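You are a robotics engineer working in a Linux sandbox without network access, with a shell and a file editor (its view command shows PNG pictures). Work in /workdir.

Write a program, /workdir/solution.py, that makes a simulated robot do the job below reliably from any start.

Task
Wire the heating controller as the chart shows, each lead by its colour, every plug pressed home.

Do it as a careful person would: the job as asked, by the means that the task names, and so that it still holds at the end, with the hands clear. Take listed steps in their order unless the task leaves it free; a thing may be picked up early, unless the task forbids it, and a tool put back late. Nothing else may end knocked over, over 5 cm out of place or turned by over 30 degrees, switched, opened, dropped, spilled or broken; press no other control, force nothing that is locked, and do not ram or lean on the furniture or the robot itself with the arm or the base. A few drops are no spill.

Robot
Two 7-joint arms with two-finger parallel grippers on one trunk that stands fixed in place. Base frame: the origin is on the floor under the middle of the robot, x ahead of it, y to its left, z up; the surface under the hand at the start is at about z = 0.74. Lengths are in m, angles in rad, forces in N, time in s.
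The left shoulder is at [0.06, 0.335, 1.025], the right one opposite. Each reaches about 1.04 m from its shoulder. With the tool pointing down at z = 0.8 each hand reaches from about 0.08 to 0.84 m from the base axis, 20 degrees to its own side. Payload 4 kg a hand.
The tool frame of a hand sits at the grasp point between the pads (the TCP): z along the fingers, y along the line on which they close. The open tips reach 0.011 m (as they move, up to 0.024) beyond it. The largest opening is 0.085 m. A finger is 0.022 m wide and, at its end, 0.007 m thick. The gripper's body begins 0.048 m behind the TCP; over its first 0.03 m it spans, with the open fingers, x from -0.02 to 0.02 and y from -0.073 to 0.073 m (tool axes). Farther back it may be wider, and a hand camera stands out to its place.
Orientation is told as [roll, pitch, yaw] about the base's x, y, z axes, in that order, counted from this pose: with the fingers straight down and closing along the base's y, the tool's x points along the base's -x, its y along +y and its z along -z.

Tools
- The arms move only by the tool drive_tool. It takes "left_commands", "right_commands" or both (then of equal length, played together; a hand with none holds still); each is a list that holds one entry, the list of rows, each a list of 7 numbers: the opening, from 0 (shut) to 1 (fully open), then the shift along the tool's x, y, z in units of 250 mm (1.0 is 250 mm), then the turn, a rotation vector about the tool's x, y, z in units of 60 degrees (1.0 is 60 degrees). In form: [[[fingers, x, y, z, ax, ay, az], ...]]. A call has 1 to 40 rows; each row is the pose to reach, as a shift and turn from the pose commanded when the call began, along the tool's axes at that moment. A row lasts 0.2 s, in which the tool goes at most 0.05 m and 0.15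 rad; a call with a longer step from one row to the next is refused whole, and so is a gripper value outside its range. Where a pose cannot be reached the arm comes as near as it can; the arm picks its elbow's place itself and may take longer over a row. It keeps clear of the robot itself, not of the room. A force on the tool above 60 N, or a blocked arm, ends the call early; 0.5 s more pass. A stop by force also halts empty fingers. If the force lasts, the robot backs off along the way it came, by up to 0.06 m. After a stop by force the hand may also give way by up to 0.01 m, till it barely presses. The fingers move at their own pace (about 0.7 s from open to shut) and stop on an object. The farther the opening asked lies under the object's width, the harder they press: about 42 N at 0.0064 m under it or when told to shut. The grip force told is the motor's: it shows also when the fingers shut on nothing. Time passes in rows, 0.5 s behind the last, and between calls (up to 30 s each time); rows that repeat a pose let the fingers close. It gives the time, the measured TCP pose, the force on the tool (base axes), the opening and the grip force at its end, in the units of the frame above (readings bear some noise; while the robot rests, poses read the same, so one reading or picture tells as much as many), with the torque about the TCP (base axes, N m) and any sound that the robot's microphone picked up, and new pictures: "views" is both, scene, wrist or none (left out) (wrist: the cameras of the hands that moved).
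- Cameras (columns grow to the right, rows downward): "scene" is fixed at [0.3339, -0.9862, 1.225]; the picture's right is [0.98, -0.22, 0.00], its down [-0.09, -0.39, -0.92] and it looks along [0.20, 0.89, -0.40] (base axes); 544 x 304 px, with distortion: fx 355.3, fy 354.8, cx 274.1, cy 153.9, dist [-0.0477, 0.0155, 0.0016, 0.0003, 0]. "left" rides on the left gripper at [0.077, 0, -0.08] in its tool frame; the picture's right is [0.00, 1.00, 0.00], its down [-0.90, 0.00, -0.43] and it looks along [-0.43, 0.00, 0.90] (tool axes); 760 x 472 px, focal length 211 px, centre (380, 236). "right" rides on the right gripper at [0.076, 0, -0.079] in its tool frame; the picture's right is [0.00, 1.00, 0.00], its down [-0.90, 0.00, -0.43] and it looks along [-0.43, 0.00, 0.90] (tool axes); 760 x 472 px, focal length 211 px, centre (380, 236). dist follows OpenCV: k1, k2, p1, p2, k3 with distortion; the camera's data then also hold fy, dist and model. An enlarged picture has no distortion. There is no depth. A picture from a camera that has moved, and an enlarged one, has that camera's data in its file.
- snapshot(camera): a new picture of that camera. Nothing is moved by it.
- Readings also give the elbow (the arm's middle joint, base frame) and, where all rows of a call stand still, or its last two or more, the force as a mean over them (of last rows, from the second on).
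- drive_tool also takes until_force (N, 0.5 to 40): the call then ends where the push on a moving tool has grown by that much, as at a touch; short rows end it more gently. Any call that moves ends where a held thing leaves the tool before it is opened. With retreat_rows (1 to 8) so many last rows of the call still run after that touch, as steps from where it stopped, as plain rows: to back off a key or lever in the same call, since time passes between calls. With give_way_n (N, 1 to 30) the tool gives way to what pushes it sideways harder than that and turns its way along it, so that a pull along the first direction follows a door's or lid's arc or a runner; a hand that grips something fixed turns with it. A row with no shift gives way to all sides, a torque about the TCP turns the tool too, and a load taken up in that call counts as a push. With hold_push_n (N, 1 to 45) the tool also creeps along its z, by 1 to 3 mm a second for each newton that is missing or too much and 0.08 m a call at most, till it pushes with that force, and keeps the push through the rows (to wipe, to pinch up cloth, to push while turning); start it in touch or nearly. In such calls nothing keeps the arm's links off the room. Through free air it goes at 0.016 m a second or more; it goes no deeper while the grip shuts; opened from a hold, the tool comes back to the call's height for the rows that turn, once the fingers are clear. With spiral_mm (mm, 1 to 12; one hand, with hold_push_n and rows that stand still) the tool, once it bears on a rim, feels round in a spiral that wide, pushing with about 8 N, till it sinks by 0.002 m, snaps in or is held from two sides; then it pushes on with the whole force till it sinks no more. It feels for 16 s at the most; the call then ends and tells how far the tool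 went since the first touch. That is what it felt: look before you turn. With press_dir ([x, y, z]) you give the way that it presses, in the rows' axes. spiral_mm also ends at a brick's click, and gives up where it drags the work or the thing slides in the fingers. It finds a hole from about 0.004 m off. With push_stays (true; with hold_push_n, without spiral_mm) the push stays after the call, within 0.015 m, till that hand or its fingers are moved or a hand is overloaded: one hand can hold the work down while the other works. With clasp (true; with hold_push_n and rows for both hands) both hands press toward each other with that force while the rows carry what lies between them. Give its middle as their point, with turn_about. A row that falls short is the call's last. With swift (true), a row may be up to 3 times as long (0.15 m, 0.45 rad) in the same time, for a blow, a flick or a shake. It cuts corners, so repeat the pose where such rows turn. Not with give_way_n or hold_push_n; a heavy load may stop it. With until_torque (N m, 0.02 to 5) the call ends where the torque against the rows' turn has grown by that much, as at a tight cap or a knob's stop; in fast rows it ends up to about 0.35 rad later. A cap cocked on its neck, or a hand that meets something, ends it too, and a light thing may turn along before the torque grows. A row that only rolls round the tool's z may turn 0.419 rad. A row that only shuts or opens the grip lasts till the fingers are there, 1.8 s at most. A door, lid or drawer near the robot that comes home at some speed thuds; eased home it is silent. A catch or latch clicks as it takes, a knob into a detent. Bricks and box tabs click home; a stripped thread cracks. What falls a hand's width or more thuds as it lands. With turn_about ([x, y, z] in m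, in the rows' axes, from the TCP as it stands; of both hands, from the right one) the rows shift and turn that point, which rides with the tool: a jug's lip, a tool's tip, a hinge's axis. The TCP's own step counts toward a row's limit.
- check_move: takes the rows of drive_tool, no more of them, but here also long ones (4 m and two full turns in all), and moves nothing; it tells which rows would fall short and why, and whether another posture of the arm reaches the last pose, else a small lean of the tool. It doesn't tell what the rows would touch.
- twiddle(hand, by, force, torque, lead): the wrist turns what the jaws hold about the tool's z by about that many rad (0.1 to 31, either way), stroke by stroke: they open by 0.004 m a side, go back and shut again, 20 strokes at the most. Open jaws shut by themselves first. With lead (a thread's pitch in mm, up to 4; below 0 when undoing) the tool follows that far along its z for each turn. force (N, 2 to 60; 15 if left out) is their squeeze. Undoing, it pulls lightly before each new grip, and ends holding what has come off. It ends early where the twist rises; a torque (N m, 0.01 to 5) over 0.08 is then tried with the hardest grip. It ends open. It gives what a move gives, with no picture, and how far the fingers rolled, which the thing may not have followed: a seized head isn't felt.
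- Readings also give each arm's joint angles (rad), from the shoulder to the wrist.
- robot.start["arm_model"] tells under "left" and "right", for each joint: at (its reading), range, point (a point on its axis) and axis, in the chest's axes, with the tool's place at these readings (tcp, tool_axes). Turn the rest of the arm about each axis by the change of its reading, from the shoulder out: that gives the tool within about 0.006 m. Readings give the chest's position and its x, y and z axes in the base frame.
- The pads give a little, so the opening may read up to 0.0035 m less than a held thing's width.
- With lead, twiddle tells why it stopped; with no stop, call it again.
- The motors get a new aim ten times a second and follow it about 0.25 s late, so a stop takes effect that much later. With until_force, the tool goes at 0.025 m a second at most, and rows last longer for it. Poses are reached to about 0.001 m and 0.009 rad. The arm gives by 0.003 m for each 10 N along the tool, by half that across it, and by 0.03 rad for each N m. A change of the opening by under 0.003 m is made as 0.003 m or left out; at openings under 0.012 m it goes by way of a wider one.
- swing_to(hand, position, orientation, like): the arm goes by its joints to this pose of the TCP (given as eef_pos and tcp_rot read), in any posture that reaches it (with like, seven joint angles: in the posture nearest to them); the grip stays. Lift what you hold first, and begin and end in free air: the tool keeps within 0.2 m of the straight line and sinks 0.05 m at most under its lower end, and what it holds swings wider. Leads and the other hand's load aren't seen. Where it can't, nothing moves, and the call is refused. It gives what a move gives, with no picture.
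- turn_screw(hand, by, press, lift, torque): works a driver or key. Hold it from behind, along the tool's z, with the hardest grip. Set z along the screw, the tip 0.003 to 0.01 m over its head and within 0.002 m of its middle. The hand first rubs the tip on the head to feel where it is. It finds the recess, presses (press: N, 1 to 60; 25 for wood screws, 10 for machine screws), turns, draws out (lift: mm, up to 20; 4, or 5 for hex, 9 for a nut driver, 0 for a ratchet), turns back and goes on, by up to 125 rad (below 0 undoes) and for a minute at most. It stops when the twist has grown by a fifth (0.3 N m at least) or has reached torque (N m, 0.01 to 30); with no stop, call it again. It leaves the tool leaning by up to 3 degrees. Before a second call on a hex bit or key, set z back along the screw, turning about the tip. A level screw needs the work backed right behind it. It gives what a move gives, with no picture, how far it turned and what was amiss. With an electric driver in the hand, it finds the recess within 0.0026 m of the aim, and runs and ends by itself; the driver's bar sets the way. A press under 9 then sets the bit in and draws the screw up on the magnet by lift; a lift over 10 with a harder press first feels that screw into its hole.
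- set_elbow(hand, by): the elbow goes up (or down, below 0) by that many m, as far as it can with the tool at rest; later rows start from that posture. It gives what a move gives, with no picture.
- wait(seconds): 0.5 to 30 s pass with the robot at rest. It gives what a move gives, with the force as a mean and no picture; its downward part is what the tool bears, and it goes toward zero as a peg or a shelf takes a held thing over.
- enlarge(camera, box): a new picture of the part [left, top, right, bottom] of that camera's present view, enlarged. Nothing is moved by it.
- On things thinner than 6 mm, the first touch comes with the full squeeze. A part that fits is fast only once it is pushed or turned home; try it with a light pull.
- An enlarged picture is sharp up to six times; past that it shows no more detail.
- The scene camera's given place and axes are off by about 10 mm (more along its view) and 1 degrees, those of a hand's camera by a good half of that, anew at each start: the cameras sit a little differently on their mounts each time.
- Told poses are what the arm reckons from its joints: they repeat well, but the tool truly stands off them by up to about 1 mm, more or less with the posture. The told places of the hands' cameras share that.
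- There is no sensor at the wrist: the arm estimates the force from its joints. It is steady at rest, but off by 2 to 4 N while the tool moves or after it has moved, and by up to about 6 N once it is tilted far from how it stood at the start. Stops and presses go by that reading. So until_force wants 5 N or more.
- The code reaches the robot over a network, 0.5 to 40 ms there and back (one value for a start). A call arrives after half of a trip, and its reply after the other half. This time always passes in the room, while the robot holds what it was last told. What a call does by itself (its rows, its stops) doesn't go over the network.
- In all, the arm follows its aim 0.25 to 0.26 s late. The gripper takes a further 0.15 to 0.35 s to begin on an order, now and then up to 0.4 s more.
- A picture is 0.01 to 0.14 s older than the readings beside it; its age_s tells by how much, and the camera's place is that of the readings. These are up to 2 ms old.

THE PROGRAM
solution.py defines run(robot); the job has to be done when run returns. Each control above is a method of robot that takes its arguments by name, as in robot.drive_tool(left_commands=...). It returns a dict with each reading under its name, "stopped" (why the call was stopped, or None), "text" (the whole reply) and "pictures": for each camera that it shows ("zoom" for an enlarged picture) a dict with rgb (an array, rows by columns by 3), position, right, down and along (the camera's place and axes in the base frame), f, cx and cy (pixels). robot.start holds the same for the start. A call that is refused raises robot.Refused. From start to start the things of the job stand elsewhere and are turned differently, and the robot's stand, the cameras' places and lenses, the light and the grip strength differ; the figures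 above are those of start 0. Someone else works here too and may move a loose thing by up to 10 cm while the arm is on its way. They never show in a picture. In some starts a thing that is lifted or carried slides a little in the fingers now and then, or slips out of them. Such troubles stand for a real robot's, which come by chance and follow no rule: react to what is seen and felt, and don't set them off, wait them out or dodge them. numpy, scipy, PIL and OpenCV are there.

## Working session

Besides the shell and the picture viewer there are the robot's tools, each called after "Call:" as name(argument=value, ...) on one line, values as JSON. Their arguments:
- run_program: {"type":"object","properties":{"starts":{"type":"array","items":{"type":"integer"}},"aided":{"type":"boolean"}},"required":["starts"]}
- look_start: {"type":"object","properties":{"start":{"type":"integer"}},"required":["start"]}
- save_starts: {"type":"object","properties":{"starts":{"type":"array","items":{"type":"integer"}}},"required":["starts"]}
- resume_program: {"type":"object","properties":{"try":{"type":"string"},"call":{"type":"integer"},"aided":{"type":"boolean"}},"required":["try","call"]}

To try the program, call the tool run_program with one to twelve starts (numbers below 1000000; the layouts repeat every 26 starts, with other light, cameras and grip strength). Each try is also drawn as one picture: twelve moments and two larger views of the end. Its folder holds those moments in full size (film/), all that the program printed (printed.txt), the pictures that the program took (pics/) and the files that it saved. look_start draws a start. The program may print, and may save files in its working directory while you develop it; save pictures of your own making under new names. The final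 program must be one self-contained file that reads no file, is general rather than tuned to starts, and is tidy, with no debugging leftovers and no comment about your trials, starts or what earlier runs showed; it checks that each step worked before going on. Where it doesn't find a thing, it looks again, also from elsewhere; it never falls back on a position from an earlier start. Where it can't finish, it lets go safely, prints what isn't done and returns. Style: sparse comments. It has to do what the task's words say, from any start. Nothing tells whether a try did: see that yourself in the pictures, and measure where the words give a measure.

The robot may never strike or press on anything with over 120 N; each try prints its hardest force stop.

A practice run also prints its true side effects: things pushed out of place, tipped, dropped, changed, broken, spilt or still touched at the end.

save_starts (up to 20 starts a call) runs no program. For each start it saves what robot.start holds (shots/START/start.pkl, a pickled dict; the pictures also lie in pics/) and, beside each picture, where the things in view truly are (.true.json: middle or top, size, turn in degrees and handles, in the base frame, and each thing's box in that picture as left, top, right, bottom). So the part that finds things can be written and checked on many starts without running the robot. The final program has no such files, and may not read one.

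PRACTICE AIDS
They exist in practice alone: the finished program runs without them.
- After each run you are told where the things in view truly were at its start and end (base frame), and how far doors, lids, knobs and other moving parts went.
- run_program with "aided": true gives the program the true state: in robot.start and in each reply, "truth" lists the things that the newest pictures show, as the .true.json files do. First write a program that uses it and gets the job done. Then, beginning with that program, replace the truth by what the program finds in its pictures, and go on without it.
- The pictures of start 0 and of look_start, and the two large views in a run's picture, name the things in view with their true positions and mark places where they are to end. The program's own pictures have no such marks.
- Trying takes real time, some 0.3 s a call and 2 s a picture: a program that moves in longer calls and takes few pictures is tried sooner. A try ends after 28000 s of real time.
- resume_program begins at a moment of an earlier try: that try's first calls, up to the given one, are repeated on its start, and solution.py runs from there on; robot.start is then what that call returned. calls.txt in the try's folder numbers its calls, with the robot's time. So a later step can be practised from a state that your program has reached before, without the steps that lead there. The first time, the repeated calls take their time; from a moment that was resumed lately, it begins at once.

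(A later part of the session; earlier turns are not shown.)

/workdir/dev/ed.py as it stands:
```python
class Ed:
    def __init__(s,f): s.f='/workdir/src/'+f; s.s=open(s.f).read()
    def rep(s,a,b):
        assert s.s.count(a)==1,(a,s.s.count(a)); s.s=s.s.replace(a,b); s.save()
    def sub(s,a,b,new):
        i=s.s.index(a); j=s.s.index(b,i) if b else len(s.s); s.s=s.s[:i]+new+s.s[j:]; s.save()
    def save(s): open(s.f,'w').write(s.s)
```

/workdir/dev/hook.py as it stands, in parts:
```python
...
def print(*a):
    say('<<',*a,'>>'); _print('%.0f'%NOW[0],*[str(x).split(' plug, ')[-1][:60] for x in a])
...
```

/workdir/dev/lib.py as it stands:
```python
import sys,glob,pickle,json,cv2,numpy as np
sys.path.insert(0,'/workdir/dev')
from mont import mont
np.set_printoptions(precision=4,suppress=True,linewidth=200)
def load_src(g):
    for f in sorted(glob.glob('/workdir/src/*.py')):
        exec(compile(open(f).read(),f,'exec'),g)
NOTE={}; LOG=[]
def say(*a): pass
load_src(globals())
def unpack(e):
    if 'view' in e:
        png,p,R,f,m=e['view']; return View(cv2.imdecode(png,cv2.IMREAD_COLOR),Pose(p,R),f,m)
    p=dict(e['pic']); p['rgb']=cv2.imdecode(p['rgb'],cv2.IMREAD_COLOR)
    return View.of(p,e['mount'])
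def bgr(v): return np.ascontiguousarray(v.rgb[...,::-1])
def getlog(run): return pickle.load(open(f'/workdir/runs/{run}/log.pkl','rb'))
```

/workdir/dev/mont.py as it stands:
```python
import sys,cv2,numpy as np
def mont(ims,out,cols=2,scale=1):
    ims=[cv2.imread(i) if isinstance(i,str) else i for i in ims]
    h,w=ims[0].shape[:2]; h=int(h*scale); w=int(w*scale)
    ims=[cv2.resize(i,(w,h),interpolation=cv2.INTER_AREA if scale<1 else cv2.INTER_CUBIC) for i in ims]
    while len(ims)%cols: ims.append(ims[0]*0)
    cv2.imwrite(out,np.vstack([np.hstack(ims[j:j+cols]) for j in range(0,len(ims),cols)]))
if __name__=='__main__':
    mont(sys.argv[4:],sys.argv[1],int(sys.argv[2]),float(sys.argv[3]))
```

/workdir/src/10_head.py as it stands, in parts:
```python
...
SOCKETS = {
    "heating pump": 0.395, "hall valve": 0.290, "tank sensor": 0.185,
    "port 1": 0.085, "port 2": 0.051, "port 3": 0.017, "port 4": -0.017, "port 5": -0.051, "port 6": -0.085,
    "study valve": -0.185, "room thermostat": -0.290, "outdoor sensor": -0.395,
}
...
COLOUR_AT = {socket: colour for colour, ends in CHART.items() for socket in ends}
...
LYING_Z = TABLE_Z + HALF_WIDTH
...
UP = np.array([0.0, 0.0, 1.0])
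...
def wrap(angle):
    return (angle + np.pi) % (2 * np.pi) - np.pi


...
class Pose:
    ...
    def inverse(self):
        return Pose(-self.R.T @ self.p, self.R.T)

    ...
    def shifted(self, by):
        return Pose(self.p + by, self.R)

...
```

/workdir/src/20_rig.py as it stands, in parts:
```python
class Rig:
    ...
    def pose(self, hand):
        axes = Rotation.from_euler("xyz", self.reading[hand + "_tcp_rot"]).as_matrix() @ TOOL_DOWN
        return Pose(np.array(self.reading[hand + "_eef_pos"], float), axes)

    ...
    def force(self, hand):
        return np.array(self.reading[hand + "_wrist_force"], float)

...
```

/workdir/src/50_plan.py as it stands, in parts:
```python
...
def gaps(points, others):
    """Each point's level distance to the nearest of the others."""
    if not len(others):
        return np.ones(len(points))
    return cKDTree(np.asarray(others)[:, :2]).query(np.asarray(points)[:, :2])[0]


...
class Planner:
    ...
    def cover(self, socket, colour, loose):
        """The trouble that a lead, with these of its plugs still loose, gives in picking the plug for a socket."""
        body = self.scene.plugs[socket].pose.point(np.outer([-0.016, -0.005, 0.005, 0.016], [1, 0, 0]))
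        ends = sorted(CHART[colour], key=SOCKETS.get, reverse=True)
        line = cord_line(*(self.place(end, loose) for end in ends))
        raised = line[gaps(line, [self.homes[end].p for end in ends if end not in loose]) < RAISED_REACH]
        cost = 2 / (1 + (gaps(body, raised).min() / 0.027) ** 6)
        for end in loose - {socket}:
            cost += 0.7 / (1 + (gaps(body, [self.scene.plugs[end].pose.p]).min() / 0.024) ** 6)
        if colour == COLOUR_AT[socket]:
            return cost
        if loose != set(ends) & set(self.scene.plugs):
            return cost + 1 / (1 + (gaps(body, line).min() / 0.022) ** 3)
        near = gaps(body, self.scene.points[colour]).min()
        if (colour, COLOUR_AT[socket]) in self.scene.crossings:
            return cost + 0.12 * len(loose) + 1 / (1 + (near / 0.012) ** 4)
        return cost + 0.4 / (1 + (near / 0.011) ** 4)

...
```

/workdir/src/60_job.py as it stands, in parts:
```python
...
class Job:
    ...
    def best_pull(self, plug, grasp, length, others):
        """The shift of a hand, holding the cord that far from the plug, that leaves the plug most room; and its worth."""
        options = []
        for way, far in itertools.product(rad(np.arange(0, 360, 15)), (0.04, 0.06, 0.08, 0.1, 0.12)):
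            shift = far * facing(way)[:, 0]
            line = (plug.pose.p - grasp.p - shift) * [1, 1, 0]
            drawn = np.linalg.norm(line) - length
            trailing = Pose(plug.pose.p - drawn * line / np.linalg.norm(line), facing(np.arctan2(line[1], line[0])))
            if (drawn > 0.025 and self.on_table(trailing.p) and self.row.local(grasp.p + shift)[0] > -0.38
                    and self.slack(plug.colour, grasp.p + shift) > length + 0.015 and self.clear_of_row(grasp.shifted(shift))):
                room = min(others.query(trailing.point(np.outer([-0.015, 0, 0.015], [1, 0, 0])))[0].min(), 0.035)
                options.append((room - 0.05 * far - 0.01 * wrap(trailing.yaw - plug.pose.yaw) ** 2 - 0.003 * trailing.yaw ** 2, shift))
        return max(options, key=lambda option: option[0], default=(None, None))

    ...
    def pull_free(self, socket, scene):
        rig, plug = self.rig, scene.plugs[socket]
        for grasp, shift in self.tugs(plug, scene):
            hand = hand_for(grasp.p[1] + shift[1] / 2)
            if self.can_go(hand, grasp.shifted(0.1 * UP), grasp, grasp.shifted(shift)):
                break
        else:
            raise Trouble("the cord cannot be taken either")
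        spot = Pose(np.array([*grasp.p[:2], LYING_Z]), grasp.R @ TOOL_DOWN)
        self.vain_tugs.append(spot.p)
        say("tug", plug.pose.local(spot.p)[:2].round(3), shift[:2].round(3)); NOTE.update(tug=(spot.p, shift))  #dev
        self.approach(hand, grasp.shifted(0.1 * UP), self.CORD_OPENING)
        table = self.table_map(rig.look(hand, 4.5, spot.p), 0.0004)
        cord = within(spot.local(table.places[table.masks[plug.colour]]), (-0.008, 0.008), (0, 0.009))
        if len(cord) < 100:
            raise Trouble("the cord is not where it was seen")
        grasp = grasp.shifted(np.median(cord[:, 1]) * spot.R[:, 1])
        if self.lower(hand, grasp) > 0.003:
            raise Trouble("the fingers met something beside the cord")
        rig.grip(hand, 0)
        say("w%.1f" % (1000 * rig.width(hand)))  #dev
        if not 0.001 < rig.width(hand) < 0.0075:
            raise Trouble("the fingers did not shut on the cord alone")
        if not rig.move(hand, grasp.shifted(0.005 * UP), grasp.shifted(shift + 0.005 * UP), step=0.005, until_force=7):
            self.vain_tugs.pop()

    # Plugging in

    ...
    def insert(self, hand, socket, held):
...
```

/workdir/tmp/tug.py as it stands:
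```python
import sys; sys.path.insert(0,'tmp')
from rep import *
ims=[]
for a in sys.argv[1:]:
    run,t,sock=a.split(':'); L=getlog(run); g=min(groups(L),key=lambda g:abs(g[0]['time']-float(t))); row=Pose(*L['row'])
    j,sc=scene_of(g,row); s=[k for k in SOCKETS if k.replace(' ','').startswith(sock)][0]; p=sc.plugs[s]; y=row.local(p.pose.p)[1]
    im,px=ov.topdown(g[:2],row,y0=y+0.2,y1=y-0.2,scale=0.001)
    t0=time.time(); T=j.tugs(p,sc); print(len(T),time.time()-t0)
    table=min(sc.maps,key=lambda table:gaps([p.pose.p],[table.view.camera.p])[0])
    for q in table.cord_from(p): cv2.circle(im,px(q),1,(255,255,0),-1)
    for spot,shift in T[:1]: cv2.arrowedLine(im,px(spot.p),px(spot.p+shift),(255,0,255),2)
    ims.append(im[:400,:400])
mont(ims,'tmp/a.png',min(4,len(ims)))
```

Call:
run_program(starts=[0,5,7,8,10,11,12,13], aided=true)

```text
start 0: the program ran to its end; ended at 538 s after 381 calls; force stops 0; side effects: none; picture: runs/016_start0/film.png
truly, at the start (base frame, m): red lead middle [0.4, 0.135, 0.743]; red lead plug middle [0.534, 0.108, 0.747], turned -119.0 degrees; red lead plug middle [0.496, 0.038, 0.747], turned -119.0 degrees; blue lead middle [0.393, 0.259, 0.743]; blue lead plug middle [0.53, 0.264, 0.747], turned -105.0 degrees; blue lead plug middle [0.51, 0.187, 0.747], turned -105.0 degrees; yellow lead middle [0.438, -0.127, 0.743]; yellow lead plug middle [0.521, -0.017, 0.747], turned -54.0 degrees; yellow lead plug middle [0.568, -0.082, 0.747], turned -54.0 degrees; green lead middle [0.477, -0.408, 0.745]; green lead plug middle [0.599, -0.349, 0.747], turned -82.0 degrees; green lead plug middle [0.61, -0.428, 0.747], turned -82.0 degrees; white lead middle [0.49, -0.238, 0.743]; white lead plug middle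 [0.6, -0.155, 0.747], turned -70.0 degrees; white lead plug middle [0.627, -0.23, 0.747], turned -70.0 degrees; black lead middle [0.356, -0.373, 0.742]
truly, at the end (base frame, m): red lead middle [0.555, 0.091, 0.756]; red lead plug middle [0.661, 0.245, 0.774], turned -90.0 degrees; red lead plug middle [0.661, -0.065, 0.774], turned -90.0 degrees; blue lead middle [0.547, 0.004, 0.756]; blue lead plug middle [0.661, 0.14, 0.774], turned -90.0 degrees; blue lead plug middle [0.661, -0.133, 0.774], turned -90.0 degrees; yellow lead middle [0.541, -0.082, 0.756]; yellow lead plug middle [0.661, 0.035, 0.774], turned -90.0 degrees; yellow lead plug middle [0.661, -0.201, 0.774], turned -91.0 degrees; green lead middle [0.547, -0.239, 0.754]; green lead plug middle [0.661, -0.099, 0.774], turned -90.0 degrees; green lead plug middle [0.661, -0.335, 0.774], turned -90.0 degrees; white lead middle [0.549, -0.292, 0.757]; white lead plug middle [0.661, -0.167, 0.774], turned -90.0 degrees; white lead plug middle [0.661, -0.44, 0.774], turned -91.0 degrees; black lead middle [0.555, -0.39, 0.757]
72 outdoor sensor: the plug is under a cord
222 port 6: the plug is under a cord
308 port 1: the plug is under a cord
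335 heating pump: it could be taken by its front only, and was l
358 port 6: the plug is under a cord
498 All twelve plugs are home.

start 5: the program ran to its end; ended at 421 s after 314 calls; force stops 0; side effects: none; picture: runs/016_start5/film.png
truly, at the start (base frame, m): red lead middle [0.325, 0.167, 0.743]; red lead plug middle [0.437, 0.214, 0.747], turned -92.0 degrees; red lead plug middle [0.471, 0.136, 0.747], turned -98.0 degrees; blue lead middle [0.299, 0.295, 0.742]; blue lead plug middle [0.442, 0.334, 0.747], turned -87.0 degrees; blue lead plug middle [0.417, 0.259, 0.747], turned -85.0 degrees; yellow lead middle [0.401, 0.043, 0.743]; yellow lead plug middle [0.537, 0.028, 0.747], turned -113.0 degrees; yellow lead plug middle [0.506, -0.045, 0.747], turned -113.0 degrees; green lead middle [0.314, -0.12, 0.743]; green lead plug middle [0.451, -0.118, 0.747], turned -106.0 degrees; green lead plug middle [0.429, -0.195, 0.747], turned -106.0 degrees; white lead middle [0.393, -0.131, 0.743]; white lead plug middle [0.526, -0.116, 0.747], turned -96.0 degrees; white lead plug middle [0.517, -0.195, 0.747], turned -96.0 degrees; black lead middle [0.443, -0.396, 0.743]
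truly, at the end (base frame, m): red lead middle [0.505, 0.189, 0.757]; red lead plug middle [0.611, 0.345, 0.774], turned -90.0 degrees; red lead plug middle [0.611, 0.035, 0.774], turned -90.0 degrees; blue lead middle [0.498, 0.108, 0.757]; blue lead plug middle [0.611, 0.24, 0.774], turned -90.0 degrees; blue lead plug middle [0.611, -0.033, 0.774], turned -90.0 degrees; yellow lead middle [0.491, 0.019, 0.754]; yellow lead plug middle [0.611, 0.135, 0.774], turned -90.0 degrees; yellow lead plug middle [0.611, -0.101, 0.774], turned -90.0 degrees; green lead middle [0.496, -0.137, 0.755]; green lead plug middle [0.611, 0.001, 0.774], turned -90.0 degrees; green lead plug middle [0.611, -0.235, 0.774], turned -90.0 degrees; white lead middle [0.501, -0.187, 0.756]; white lead plug middle [0.611, -0.067, 0.774], turned -90.0 degrees; white lead plug middle [0.611, -0.34, 0.774], turned -90.0 degrees; black lead middle [0.505, -0.289, 0.757]
296 port 3: another plug lies against it
384 All twelve plugs are home.

start 7: the program ran to its end; ended at 420 s after 309 calls; force stops 0; side effects: none; picture: runs/016_start7/film.png
truly, at the start (base frame, m): red lead middle [0.325, 0.006, 0.743]; red lead plug middle [0.457, 0.044, 0.747], turned -92.0 degrees; red lead plug middle [0.456, -0.037, 0.747], turned -91.0 degrees; blue lead middle [0.358, 0.237, 0.743]; blue lead plug middle [0.492, 0.211, 0.747], turned -118.0 degrees; blue lead plug middle [0.455, 0.14, 0.747], turned -118.0 degrees; yellow lead middle [0.418, 0.043, 0.743]; yellow lead plug middle [0.553, 0.062, 0.747], turned -98.0 degrees; yellow lead plug middle [0.541, -0.017, 0.747], turned -98.0 degrees; green lead middle [0.337, -0.144, 0.744]; green lead plug middle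 [0.467, -0.187, 0.748], turned -127.0 degrees; green lead plug middle [0.42, -0.253, 0.747], turned -125.0 degrees; white lead middle [0.452, -0.103, 0.743]; white lead plug middle [0.585, -0.069, 0.747], turned -92.0 degrees; white lead plug middle [0.582, -0.149, 0.747], turned -92.0 degrees; black lead middle [0.311, -0.412, 0.742]
truly, at the end (base frame, m): red lead middle [0.507, 0.132, 0.755]; red lead plug middle [0.611, 0.295, 0.774], turned -90.0 degrees; red lead plug middle [0.611, -0.015, 0.774], turned -90.0 degrees; blue lead middle [0.505, 0.07, 0.757]; blue lead plug middle [0.611, 0.19, 0.774], turned -90.0 degrees; blue lead plug middle [0.611, -0.083, 0.774], turned -90.0 degrees; yellow lead middle [0.491, -0.031, 0.754]; yellow lead plug middle [0.611, 0.085, 0.774], turned -90.0 degrees; yellow lead plug middle [0.611, -0.151, 0.774], turned -90.0 degrees; green lead middle [0.497, -0.19, 0.755]; green lead plug middle [0.611, -0.049, 0.774], turned -90.0 degrees; green lead plug middle [0.611, -0.285, 0.774], turned -90.0 degrees; white lead middle [0.5, -0.24, 0.756]; white lead plug middle [0.611, -0.117, 0.774], turned -90.0 degrees; white lead plug middle [0.611, -0.39, 0.774], turned -90.0 degrees; black lead middle [0.505, -0.34, 0.757]
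279 port 2: the plug slipped out of the fingers
279 heard ['thud']
384 All twelve plugs are home.

start 8: the program ran to its end; ended at 476 s after 358 calls; force stops 0; side effects: none; picture: runs/016_start8/film.png
truly, at the start (base frame, m): red lead middle [0.448, 0.202, 0.745]; red lead plug middle [0.588, 0.251, 0.747], turned -84.0 degrees; red lead plug middle [0.569, 0.166, 0.747], turned -81.0 degrees; blue lead middle [0.532, 0.27, 0.743]; blue lead plug middle [0.672, 0.297, 0.747], turned -95.0 degrees; blue lead plug middle [0.653, 0.217, 0.747], turned -91.0 degrees; yellow lead middle [0.457, 0.111, 0.744]; yellow lead plug middle [0.58, 0.114, 0.748], turned -109.0 degrees; yellow lead plug middle [0.587, 0.039, 0.747], turned -107.0 degrees; green lead middle [0.512, -0.244, 0.743]; green lead plug middle [0.646, -0.212, 0.747], turned -93.0 degrees; green lead plug middle [0.641, -0.292, 0.747], turned -93.0 degrees; white lead middle [0.503, -0.075, 0.743]; white lead plug middle [0.64, -0.081, 0.747], turned -109.0 degrees; white lead plug middle [0.613, -0.157, 0.747], turned -109.0 degrees; black lead middle [0.511, -0.396, 0.743]
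truly, at the end (base frame, m): red lead middle [0.608, 0.228, 0.758]; red lead plug middle [0.711, 0.395, 0.774], turned -89.0 degrees; red lead plug middle [0.711, 0.085, 0.774], turned -90.0 degrees; blue lead middle [0.604, 0.173, 0.756]; blue lead plug middle [0.711, 0.29, 0.774], turned -90.0 degrees; blue lead plug middle [0.711, 0.017, 0.774], turned -90.0 degrees; yellow lead middle [0.591, 0.066, 0.754]; yellow lead plug middle [0.711, 0.185, 0.774], turned -90.0 degrees; yellow lead plug middle [0.711, -0.051, 0.774], turned -90.0 degrees; green lead middle [0.628, -0.069, 0.767]; green lead plug middle [0.711, 0.051, 0.774], turned -90.0 degrees; green lead plug middle [0.711, -0.185, 0.774], turned -91.0 degrees; white lead middle [0.597, -0.155, 0.754]; white lead plug middle [0.711, -0.017, 0.774], turned -89.0 degrees; white lead plug middle [0.711, -0.29, 0.774], turned -90.0 degrees; black lead middle [0.606, -0.24, 0.755]
66 tank sensor: it could be taken by its front only, and was la
376 port 2: the plug is under a cord
376 port 2: the fingers did not shut on the cord alone
397 port 2: the plug is under a cord
421 port 2: the plug is under a cord
421 port 2: the fingers met something beside the cord
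439 All twelve plugs are home.

start 10: the program ran to its end; ended at 479 s after 355 calls; force stops 0; side effects: none; picture: runs/016_start10/film.png
truly, at the start (base frame, m): red lead middle [0.375, 0.123, 0.743]; red lead plug middle [0.512, 0.128, 0.747], turned -105.0 degrees; red lead plug middle [0.492, 0.051, 0.747], turned -105.0 degrees; blue lead middle [0.368, 0.285, 0.743]; blue lead plug middle [0.498, 0.329, 0.747], turned -88.0 degrees; blue lead plug middle [0.501, 0.249, 0.747], turned -88.0 degrees; yellow lead middle [0.461, -0.026, 0.743]; yellow lead plug middle [0.593, 0.011, 0.747], turned -91.0 degrees; yellow lead plug middle [0.592, -0.069, 0.747], turned -91.0 degrees; green lead middle [0.439, -0.297, 0.744]; green lead plug middle [0.575, -0.305, 0.747], turned -111.0 degrees; green lead plug middle [0.548, -0.381, 0.747], turned -110.0 degrees; white lead middle [0.494, -0.269, 0.743]; white lead plug middle [0.581, -0.16, 0.747], turned -60.0 degrees; white lead plug middle [0.624, -0.229, 0.747], turned -60.0 degrees; black lead middle [0.461, -0.422, 0.743]
truly, at the end (base frame, m): red lead middle [0.556, 0.139, 0.755]; red lead plug middle [0.661, 0.295, 0.774], turned -90.0 degrees; red lead plug middle [0.661, -0.015, 0.774], turned -90.0 degrees; blue lead middle [0.594, 0.026, 0.766]; blue lead plug middle [0.661, 0.189, 0.774], turned -88.0 degrees; blue lead plug middle [0.661, -0.083, 0.774], turned -91.0 degrees; yellow lead middle [0.541, -0.03, 0.755]; yellow lead plug middle [0.661, 0.085, 0.774], turned -89.0 degrees; yellow lead plug middle [0.661, -0.151, 0.774], turned -90.0 degrees; green lead middle [0.546, -0.187, 0.755]; green lead plug middle [0.661, -0.049, 0.774], turned -90.0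 degrees; green lead plug middle [0.661, -0.285, 0.774], turned -90.0 degrees; white lead middle [0.551, -0.236, 0.757]; white lead plug middle [0.661, -0.117, 0.774], turned -90.0 degrees; white lead plug middle [0.661, -0.39, 0.774], turned -90.0 degrees; black lead middle [0.555, -0.339, 0.757]
236 port 2: the plug is under a cord
236 heard ['pop']
236 again {'port 4': 0.0, 'room thermostat': 2.9}
441 All twelve plugs are home.

start 11: the program ran to its end; ended at 423 s after 303 calls; force stops 0; side effects: none; picture: runs/016_start11/film.png
truly, at the start (base frame, m): red lead middle [0.513, 0.126, 0.743]; red lead plug middle [0.647, 0.155, 0.747], turned -95.0 degrees; red lead plug middle [0.64, 0.076, 0.747], turned -95.0 degrees; blue lead middle [0.508, 0.28, 0.743]; blue lead plug middle [0.593, 0.387, 0.747], turned -55.0 degrees; blue lead plug middle [0.639, 0.322, 0.747], turned -55.0 degrees; yellow lead middle [0.495, 0.089, 0.744]; yellow lead plug middle [0.629, 0.12, 0.747], turned -94.0 degrees; yellow lead plug middle [0.623, 0.04, 0.747], turned -95.0 degrees; green lead middle [0.459, -0.253, 0.745]; green lead plug middle [0.566, -0.166, 0.747], turned -70.0 degrees; green lead plug middle [0.595, -0.241, 0.748], turned -66.0 degrees; white lead middle [0.508, -0.153, 0.743]; white lead plug middle [0.626, -0.078, 0.747], turned -74.0 degrees; white lead plug middle [0.642, -0.157, 0.747], turned -70.0 degrees; black lead middle [0.536, -0.35, 0.744]
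truly, at the end (base frame, m): red lead middle [0.606, 0.237, 0.756]; red lead plug middle [0.711, 0.395, 0.774], turned -90.0 degrees; red lead plug middle [0.711, 0.085, 0.774], turned -90.0 degrees; blue lead middle [0.597, 0.158, 0.755]; blue lead plug middle [0.711, 0.29, 0.774], turned -90.0 degrees; blue lead plug middle [0.711, 0.017, 0.774], turned -90.0 degrees; yellow lead middle [0.591, 0.065, 0.756]; yellow lead plug middle [0.711, 0.185, 0.774], turned -90.0 degrees; yellow lead plug middle [0.711, -0.051, 0.774], turned -90.0 degrees; green lead middle [0.603, -0.068, 0.756]; green lead plug middle [0.711, 0.051, 0.774], turned -90.0 degrees; green lead plug middle [0.711, -0.185, 0.774], turned -91.0 degrees; white lead middle [0.597, -0.154, 0.755]; white lead plug middle [0.711, -0.017, 0.774], turned -90.0 degrees; white lead plug middle [0.711, -0.29, 0.774], turned -91.0 degrees; black lead middle [0.614, -0.234, 0.755]
363 port 6: no hand can take the plug where it lies
385 All twelve plugs are home.

start 12: the program ran to its end; ended at 886 s after 660 calls; force stops 0; side effects: none; picture: runs/016_start12/film.png
truly, at the start (base frame, m): red lead middle [0.538, 0.131, 0.743]; red lead plug middle [0.65, 0.198, 0.747], turned -68.0 degrees; red lead plug middle [0.68, 0.124, 0.747], turned -69.0 degrees; blue lead middle [0.541, 0.3, 0.743]; blue lead plug middle [0.644, 0.39, 0.747], turned -66.0 degrees; blue lead plug middle [0.677, 0.318, 0.747], turned -66.0 degrees; yellow lead middle [0.49, -0.017, 0.744]; yellow lead plug middle [0.58, 0.086, 0.747], turned -57.0 degrees; yellow lead plug middle [0.623, 0.02, 0.747], turned -58.0 degrees; green lead middle [0.461, -0.215, 0.743]; green lead plug middle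 [0.595, -0.244, 0.747], turned -119.0 degrees; green lead plug middle [0.556, -0.314, 0.747], turned -119.0 degrees; white lead middle [0.502, -0.069, 0.744]; white lead plug middle [0.639, -0.054, 0.748], turned -101.0 degrees; white lead plug middle [0.623, -0.133, 0.747], turned -99.0 degrees; black lead middle [0.51, -0.364, 0.743]
truly, at the end (base frame, m): red lead middle [0.606, 0.193, 0.755]; red lead plug middle [0.711, 0.345, 0.774], turned -90.0 degrees; red lead plug middle [0.711, 0.035, 0.774], turned -90.0 degrees; blue lead middle [0.598, 0.106, 0.754]; blue lead plug middle [0.711, 0.24, 0.774], turned -90.0 degrees; blue lead plug middle [0.711, -0.033, 0.774], turned -90.0 degrees; yellow lead middle [0.596, -0.001, 0.755]; yellow lead plug middle [0.711, 0.135, 0.774], turned -89.0 degrees; yellow lead plug middle [0.71, -0.102, 0.774], turned -87.0 degrees; green lead middle [0.616, -0.124, 0.76]; green lead plug middle [0.711, 0.001, 0.774], turned 90.0 degrees; green lead plug middle [0.711, -0.235, 0.774], turned 90.0 degrees; white lead middle [0.597, -0.205, 0.756]; white lead plug middle [0.711, -0.067, 0.774], turned -90.0 degrees; white lead plug middle [0.711, -0.34, 0.774], turned -90.0 degrees; black lead middle [0.605, -0.294, 0.756]
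187 port 2: the plug is under a cord
187 heard ['pop']
187 again {'port 4': 0.0, 'room thermostat': 3.8}
274 tank sensor: the plug is under a cord
304 port 4: the plug is under a cord
444 port 4: the plug is under a cord
444 port 4: the cord cannot be taken either
527 port 4: the plug is under a cord
527 port 4: the cord cannot be taken either
546 port 4: the fingers met something beside the plug
546 heard ['pop']
546 again {'port 2': 0.0, 'port 5': 2.3, 'study valve': 2.7}
652 port 4: the plug is under a cord
678 port 4: the plug is under a cord
678 heard ['pop,', 'pop']
678 again {'study valve': 0.0, 'port 2': 0.0}
734 study valve: the plug is under a cord
821 port 4: the plug is under a cord
848 All twelve plugs are home.

start 13: the program ran to its end; ended at 475 s after 351 calls; force stops 0; side effects: none; picture: runs/016_start13/film.png
truly, at the start (base frame, m): red lead middle [0.33, 0.14, 0.743]; red lead plug middle [0.456, 0.193, 0.747], turned -84.0 degrees; red lead plug middle [0.464, 0.114, 0.747], turned -84.0 degrees; blue lead middle [0.407, 0.266, 0.743]; blue lead plug middle [0.509, 0.357, 0.747], turned -65.0 degrees; blue lead plug middle [0.543, 0.285, 0.747], turned -65.0 degrees; yellow lead middle [0.434, 0.074, 0.743]; yellow lead plug middle [0.557, 0.147, 0.747], turned -106.0 degrees; yellow lead plug middle [0.535, 0.071, 0.747], turned -106.0 degrees; green lead middle [0.287, -0.121, 0.741]; green lead plug middle [0.423, -0.136, 0.747], turned -113.0 degrees; green lead plug middle [0.392, -0.209, 0.748], turned -113.0 degrees; white lead middle [0.402, -0.174, 0.743]; white lead plug middle [0.511, -0.092, 0.747], turned -70.0 degrees; white lead plug middle [0.539, -0.167, 0.747], turned -70.0 degrees; black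 lead middle [0.356, -0.433, 0.743]
truly, at the end (base frame, m): red lead middle [0.506, 0.188, 0.754]; red lead plug middle [0.611, 0.345, 0.774], turned -90.0 degrees; red lead plug middle [0.611, 0.035, 0.774], turned -90.0 degrees; blue lead middle [0.511, 0.072, 0.76]; blue lead plug middle [0.611, 0.239, 0.774], turned -89.0 degrees; blue lead plug middle [0.611, -0.033, 0.774], turned -90.0 degrees; yellow lead middle [0.502, 0.008, 0.757]; yellow lead plug middle [0.611, 0.135, 0.774], turned -90.0 degrees; yellow lead plug middle [0.61, -0.101, 0.774], turned -91.0 degrees; green lead middle [0.491, -0.117, 0.754]; green lead plug middle [0.611, 0.001, 0.774], turned -90.0 degrees; green lead plug middle [0.611, -0.235, 0.774], turned -90.0 degrees; white lead middle [0.497, -0.202, 0.754]; white lead plug middle [0.611, -0.067, 0.774], turned -89.0 degrees; white lead plug middle [0.611, -0.34, 0.774], turned -90.0 degrees; black lead middle [0.505, -0.29, 0.757]
217 port 5: the plug is under a cord
359 port 5: the plug is under a cord
417 again {'tank sensor': 1.7}
417 All twelve plugs are home.
```

```bash
cd /workdir && sed -e 's/inspect.*<< again/inspect << again/' -e 's/ plug, [a-z 0-9]*:/:/g' runs/016_start12/detail.txt | cut -c1-210 | sed -n '2,26p'; grep -h "pop" runs/016_start10/detail.txt | cut -c1-220; python dev/ov.py 016_start12 0,3,4,5,6,9,13,14,15,16,17,18 0.2 -0.4
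```

```text
38 port 4 (0.3/4.2) r 15 a0 c2 w15.2 [-1.3 0.5 1 0.50] 4.1/12N -1.2/22N snap 
69 outdoor (0.1/3.8) r 15 a0 c2 w15.2 [-0.3 -0.1 -0 0.69] 5.0/11N -0.3/23N snap 
97 study v (0.2/3.6) r 15 a0 c5 w14.8 [-0.3 -0.1 -0 0.61] 4.5/11N -0.6/22N snap 
128 room th (0.2/3.5) r 15 a0 c2 w15.2 [-0.9 0.8 0 0.56] 5.1/11N -0.5/21N snap 
157 port 5 (0.1/4.8) r 15 a0 c2 w15.2 [-0.9 -0.2 0 0.52] 4.1/12N -1.3/22N snap 
187 port 2 (2.0/4.9) r 15 << green: the plug is under a cord >> tug [-0.041  0.002] [-0.042  0.042] w2.7 << heard ['pop'] >> 
inspect << again {'port 4': 0.0, 'room thermostat': 3.8} >> 3.6/7N -0.1/23N - 
246 port 1 (0.1/6.6) l 15 a0 c2 w14.8 [0.7 0.0 0 0.55] 5.4/11N 0.2/21N snap 
274 tank se (1.3/7.0) l 15 << yellow: the plug is under a cord >> tug [-0.053  0.001] [-0.057 -0.057] w2.7 
304 port 4 (3.1/5.8) r 25 << white: the plug is under a cord >> tug [-0.073 -0.002] [-0.104  0.06 ] w4.3 
328 port 3 (1.1/6.0) l 15 a0 c2 w15.2 [0.3 0.0 -0 0.55] 4.8/10N -0.4/21N snap 
358 hall va (0.0/5.5) l 15 a0 c2 w14.8 [-0.8 0.1 0 0.53] 4.0/8N -1.8/22N snap 
388 heating (0.8/4.9) l 15 a0 c2 w14.8 [0.8 0.1 -0 0.55] 5.1/11N 0.0/25N snap 
415 tank se (0.0/4.1) l 15 a0 c2 w14.8 [-0.2 0.1 0 0.49] 4.3/9N -1.1/22N snap 
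444 port 4 (3.1/4.0) r 15 << white: the plug is under a cord >> << white: the cord cannot be taken either >> 
454 port 2 (0.1/4.1) r 15 a0 c2 w15.2 [0.3 -0.0 -0 0.55] 4.8/10N -0.5/21N snap 
493 port 6 (0.8/4.3) r 15 a0 c2 w15.2 [-0.0 -0.1 -0 0.70] 5.1/12N -0.3/21N snap 
527 port 4 (4.1/4.1) r 15 << white: the plug is under a cord >> << white: the cord cannot be taken either >> 
546 port 4 (4.0/4.0) r 15 << white: the fingers met something beside the plug >> tug [-0.15   0.004] [-0.085 -0.085] w2.3 << heard ['pop'] >> 
inspect << again {'port 2': 0.0, 'port 5': 2.3, 'study valve': 2.7} >> 3.0/6N 1.2/23N - 2.3/3N -0.8/22N - 
624 port 2 (3.1/8.4) r 15 a0 c2 w14.8 [0.3 0.8 -4 0.50] 3.8/10N -1.9/20N snap 
652 port 4 (5.3/5.3) r 15 << white: the plug is under a cord >> tug [-0.133 -0.114] [-0.021 -0.077] w3.1 
678 port 4 (3.3/3.3) r 15 << white: the plug is under a cord >> tug [-0.065 -0.017] [-0.08  0.  ] w3.1 << heard ['pop,', 'pop'] >> 
inspect << again {'study valve': 0.0, 'port 2': 0.0} >> 
734 study v (3.0/4.4) r 15 << green: the plug is under a cord >> tug [-0.075  0.007] [ 0.031 -0.116] w2.7 
236 port 2 (2.0/4.3) r 15 << green plug, port 2: the plug is under a cord >> tug [-0.085 -0.001] [-0.05   0.087] w2.9 << heard ['pop'] >> 
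```

View /workdir/tmp/a.png

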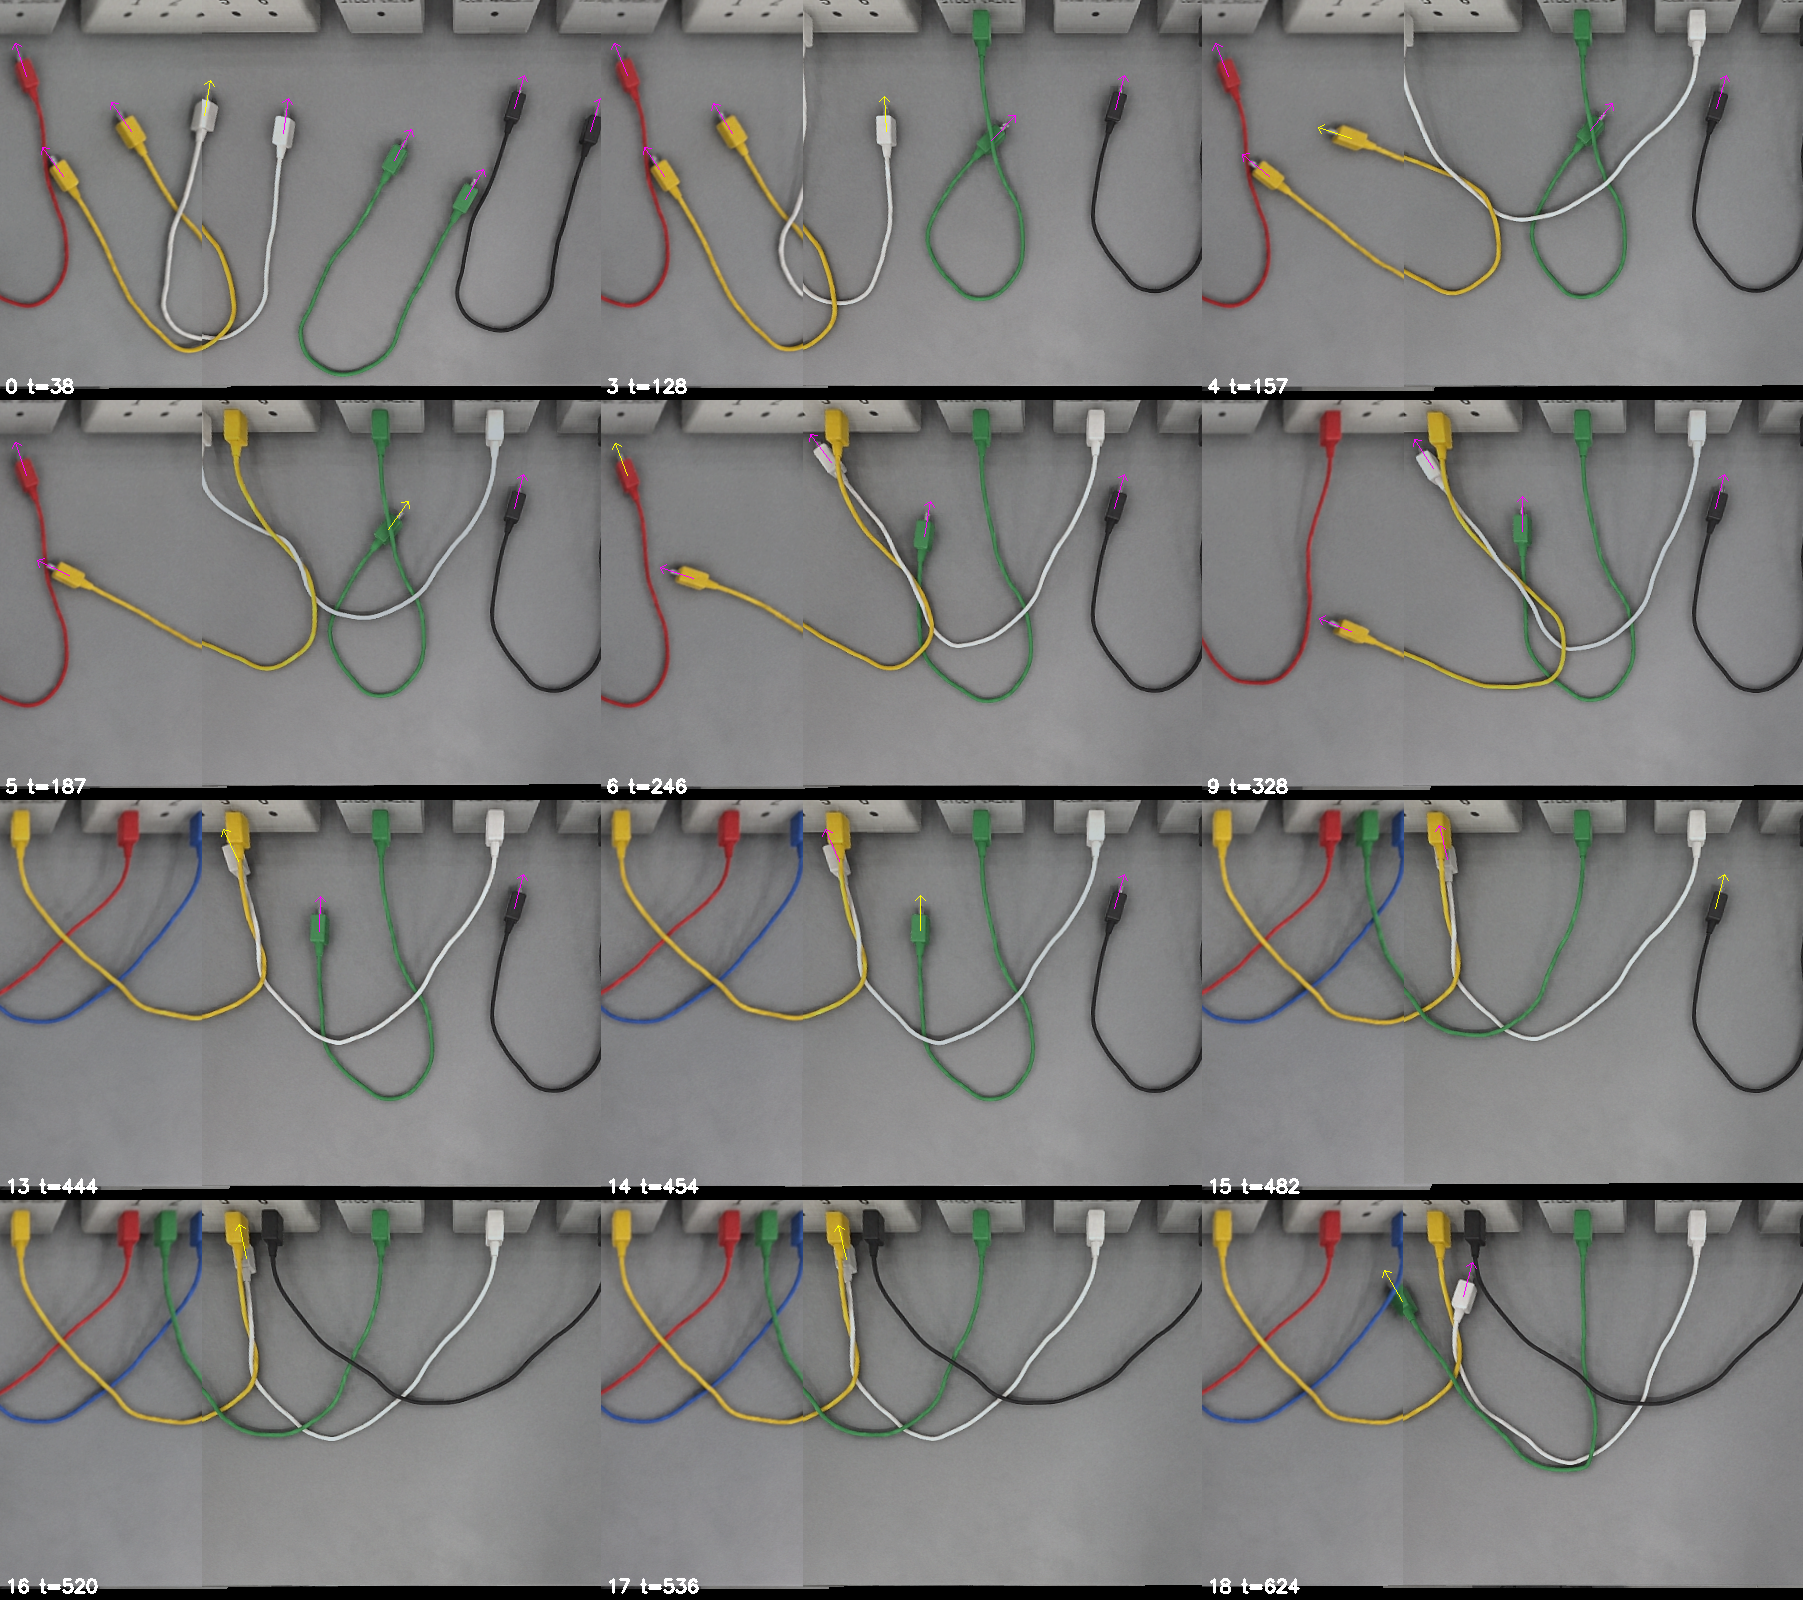

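```bash
cd /workdir && cat > tmp/sib.py <<'EOF'
import sys; sys.path.insert(0,'dev')
from lib import *
D=[];O=[]
for d in sorted(glob.glob('runs/01[46]*')):
    try: L=getlog(d.split('/')[-1])
    except FileNotFoundError: continue
    row=Pose(*L['row']); S=[L['scenes'][k] for k in sorted(L['scenes'])]
    for a,b in zip(S,S[1:]):
        s=a['socket']
        if s in b['plugs'] or set(a['plugs'])-{s}!=set(b['plugs']): continue
        loc=lambda v: row.inverse()@Pose(v[0],v[1])
        for o in b['plugs']:
            A,B=loc(a['plugs'][o]),loc(b['plugs'][o]); home=np.array([-0.014,SOCKETS[s],0]); P=loc(a['plugs'][s])
            if COLOUR_AT[o]==COLOUR_AT[s]:
                sg=np.sign(SOCKETS[s]-SOCKETS[o])
                D.append([np.linalg.norm((home-A.p)[:2]),A.p[0],sg*(home-A.p)[1],sg*(home-P.p)[1],np.degrees(sg*A.yaw),(B.p-A.p)[0],sg*(B.p-A.p)[1],np.degrees(sg*wrap(B.yaw-A.yaw))])
            else: O.append(np.linalg.norm(B.p-A.p))
D=np.array(D); D=D[np.argsort(D[:,0])]; np.save('tmp/sib.npy',D)
print('dist x dy_home carry yaw0 | dx dy dyaw'); print(len(D))
for r in D[::2]: print('%.2f %.2f %5.2f %5.2f %4.0f | %4.0f %4.0f %4.0f'%(*r[:5],1000*r[5],1000*r[6],r[7]))
O=np.array(O); print((O>0.01).mean(),(O>0.03).mean(),len(O))
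EOF
python tmp/sib.py
```

```text
dist x dy_home carry yaw0 | dx dy dyaw
67
0.06 -0.07 -0.02 -0.08   39 |    1    2   10
0.09 -0.10 -0.02 -0.10   21 |    4   -3   11
0.09 -0.11  0.01 -0.05   39 |    2    1    8
0.10 -0.09  0.07 -0.01  -18 |    0    1    7
0.11 -0.10  0.07 -0.01   -8 |    2   -2    9
0.12 -0.05  0.11  0.04   31 |    2    0    5
0.12 -0.08  0.10  0.03  -32 |   -0   -1   -1
0.13 -0.14  0.05 -0.03    1 |   -0   -1    5
0.13 -0.12  0.08  0.01  -37 |    0    0    4
0.15 -0.16  0.00 -0.13  -20 |   11  -14   -9
0.15 -0.09  0.13  0.05   23 |    3    1  -27
0.15 -0.09  0.13  0.06  -27 |    0   -0   -0
0.16 -0.08  0.14  0.06   20 |   11   -2    0
0.16 -0.17 -0.05 -0.13  -12 |   34  -56   -2
0.17 -0.08  0.15  0.07    0 |    1    0  -11
0.17 -0.17 -0.06 -0.14    1 |   55   -9   58
0.17 -0.07  0.16  0.09  -21 |   -0   -0   -2
0.19 -0.06  0.18  0.10    9 |    2    1  -22
0.19 -0.14  0.14  0.11  -27 |    0    1  -10
0.19 -0.20  0.04 -0.07  -95 |    5  -16  -33
0.19 -0.17  0.11  0.03   -2 |    8   -8  -36
0.20 -0.17  0.12  0.04   15 |    4   -3   -0
0.21 -0.16  0.14  0.04   14 |   10   -7  -50
0.22 -0.17  0.16  0.08   -7 |    4   -1  -33
0.23 -0.15  0.18  0.10  -50 |    1    2  -13
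0.25 -0.19  0.18  0.10    3 |   11   -6  -56
0.27 -0.16  0.23  0.14    8 |   14  -15  -41
0.29 -0.07  0.29  0.21  -22 |   -0   -0   -2
0.32 -0.24  0.23  0.17  -56 |    3   -1  -21
0.33 -0.08  0.32  0.24   -6 |    2   -2   -4
0.36 -0.12  0.34  0.27  -31 |    2    4  -33
0.37 -0.17  0.33  0.25    1 |  -21   19  -61
0.39 -0.13  0.37  0.30  -36 |    2    5  -39
0.43 -0.08  0.42  0.35  -26 |   -8   51  -50
0.044444444444444446 0.017777777777777778 675
```

```bash
cd /workdir && python - <<'EOF'
import sys; sys.path.insert(0,'dev')
from ed import Ed
e=Ed('50_plan.py')
e.rep('''        if colour == COLOUR_AT[socket]:
            return cost
        if loose != set(ends) & set(self.scene.plugs):
            return cost + 1 / (1 + (gaps(body, line).min() / 0.022) ** 3)
''','''        if colour == COLOUR_AT[socket]:
            partner_half = np.split(line, 2)[socket == ends[0]]
            return cost + (len(loose) == 1) / (1 + (gaps(body, partner_half).min() / 0.028) ** 3)
        if loose != set(ends) & set(self.scene.plugs):
            return cost + 1 / (1 + (gaps(body, line).min() / 0.022) ** 3)
''')
e=Ed('60_job.py')
e.rep('''                options.append((room - 0.05 * far - 0.01 * wrap(trailing.yaw - plug.pose.yaw) ** 2 - 0.003 * trailing.yaw ** 2, shift))
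''','''                path = np.outer(np.linspace(0.2, 1, 15), shift) + [*grasp.p[:2], LYING_Z]
                passage = min(others.query(path)[0].min(), 0.016)
                swing = 0.01 * wrap(trailing.yaw - plug.pose.yaw) ** 2 + 0.003 * trailing.yaw ** 2
                options.append((room + 5 * passage - 0.05 * far - swing, shift))
''')
e.rep('grasp.shifted(0.005 * UP), grasp.shifted(shift + 0.005 * UP), step=0.005, until_force=7)','grasp.shifted(0.01 * UP), grasp.shifted(shift + 0.01 * UP), step=0.004, until_force=5)')
e.rep('''            self.vain_tugs.pop()
''','''            self.vain_tugs.pop()
        else: print("tug stopped", rig.force(hand).round(), (rig.pose(hand).p - grasp.p).round(3))  #dev
''')
EOF
python tmp/tug.py 016_start12:{187:port2,304:port4,444:port4,546:port4,652:port4,678:port4,734:study} 016_start10:236:port2 016_start8:{376,397,421}:port2 016_start13:359:port5 2>/dev/null | tr '\n' ' '
```

```text
27 0.4831714630126953 35 0.29595279693603516 0 0.00824284553527832 35 0.37593698501586914 35 0.6836483478546143 35 0.5038583278656006 35 0.4222121238708496 31 0.45671916007995605 30 0.4739093780517578 29 0.47377562522888184 8 0.15588974952697754 27 0.5817787647247314 
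```

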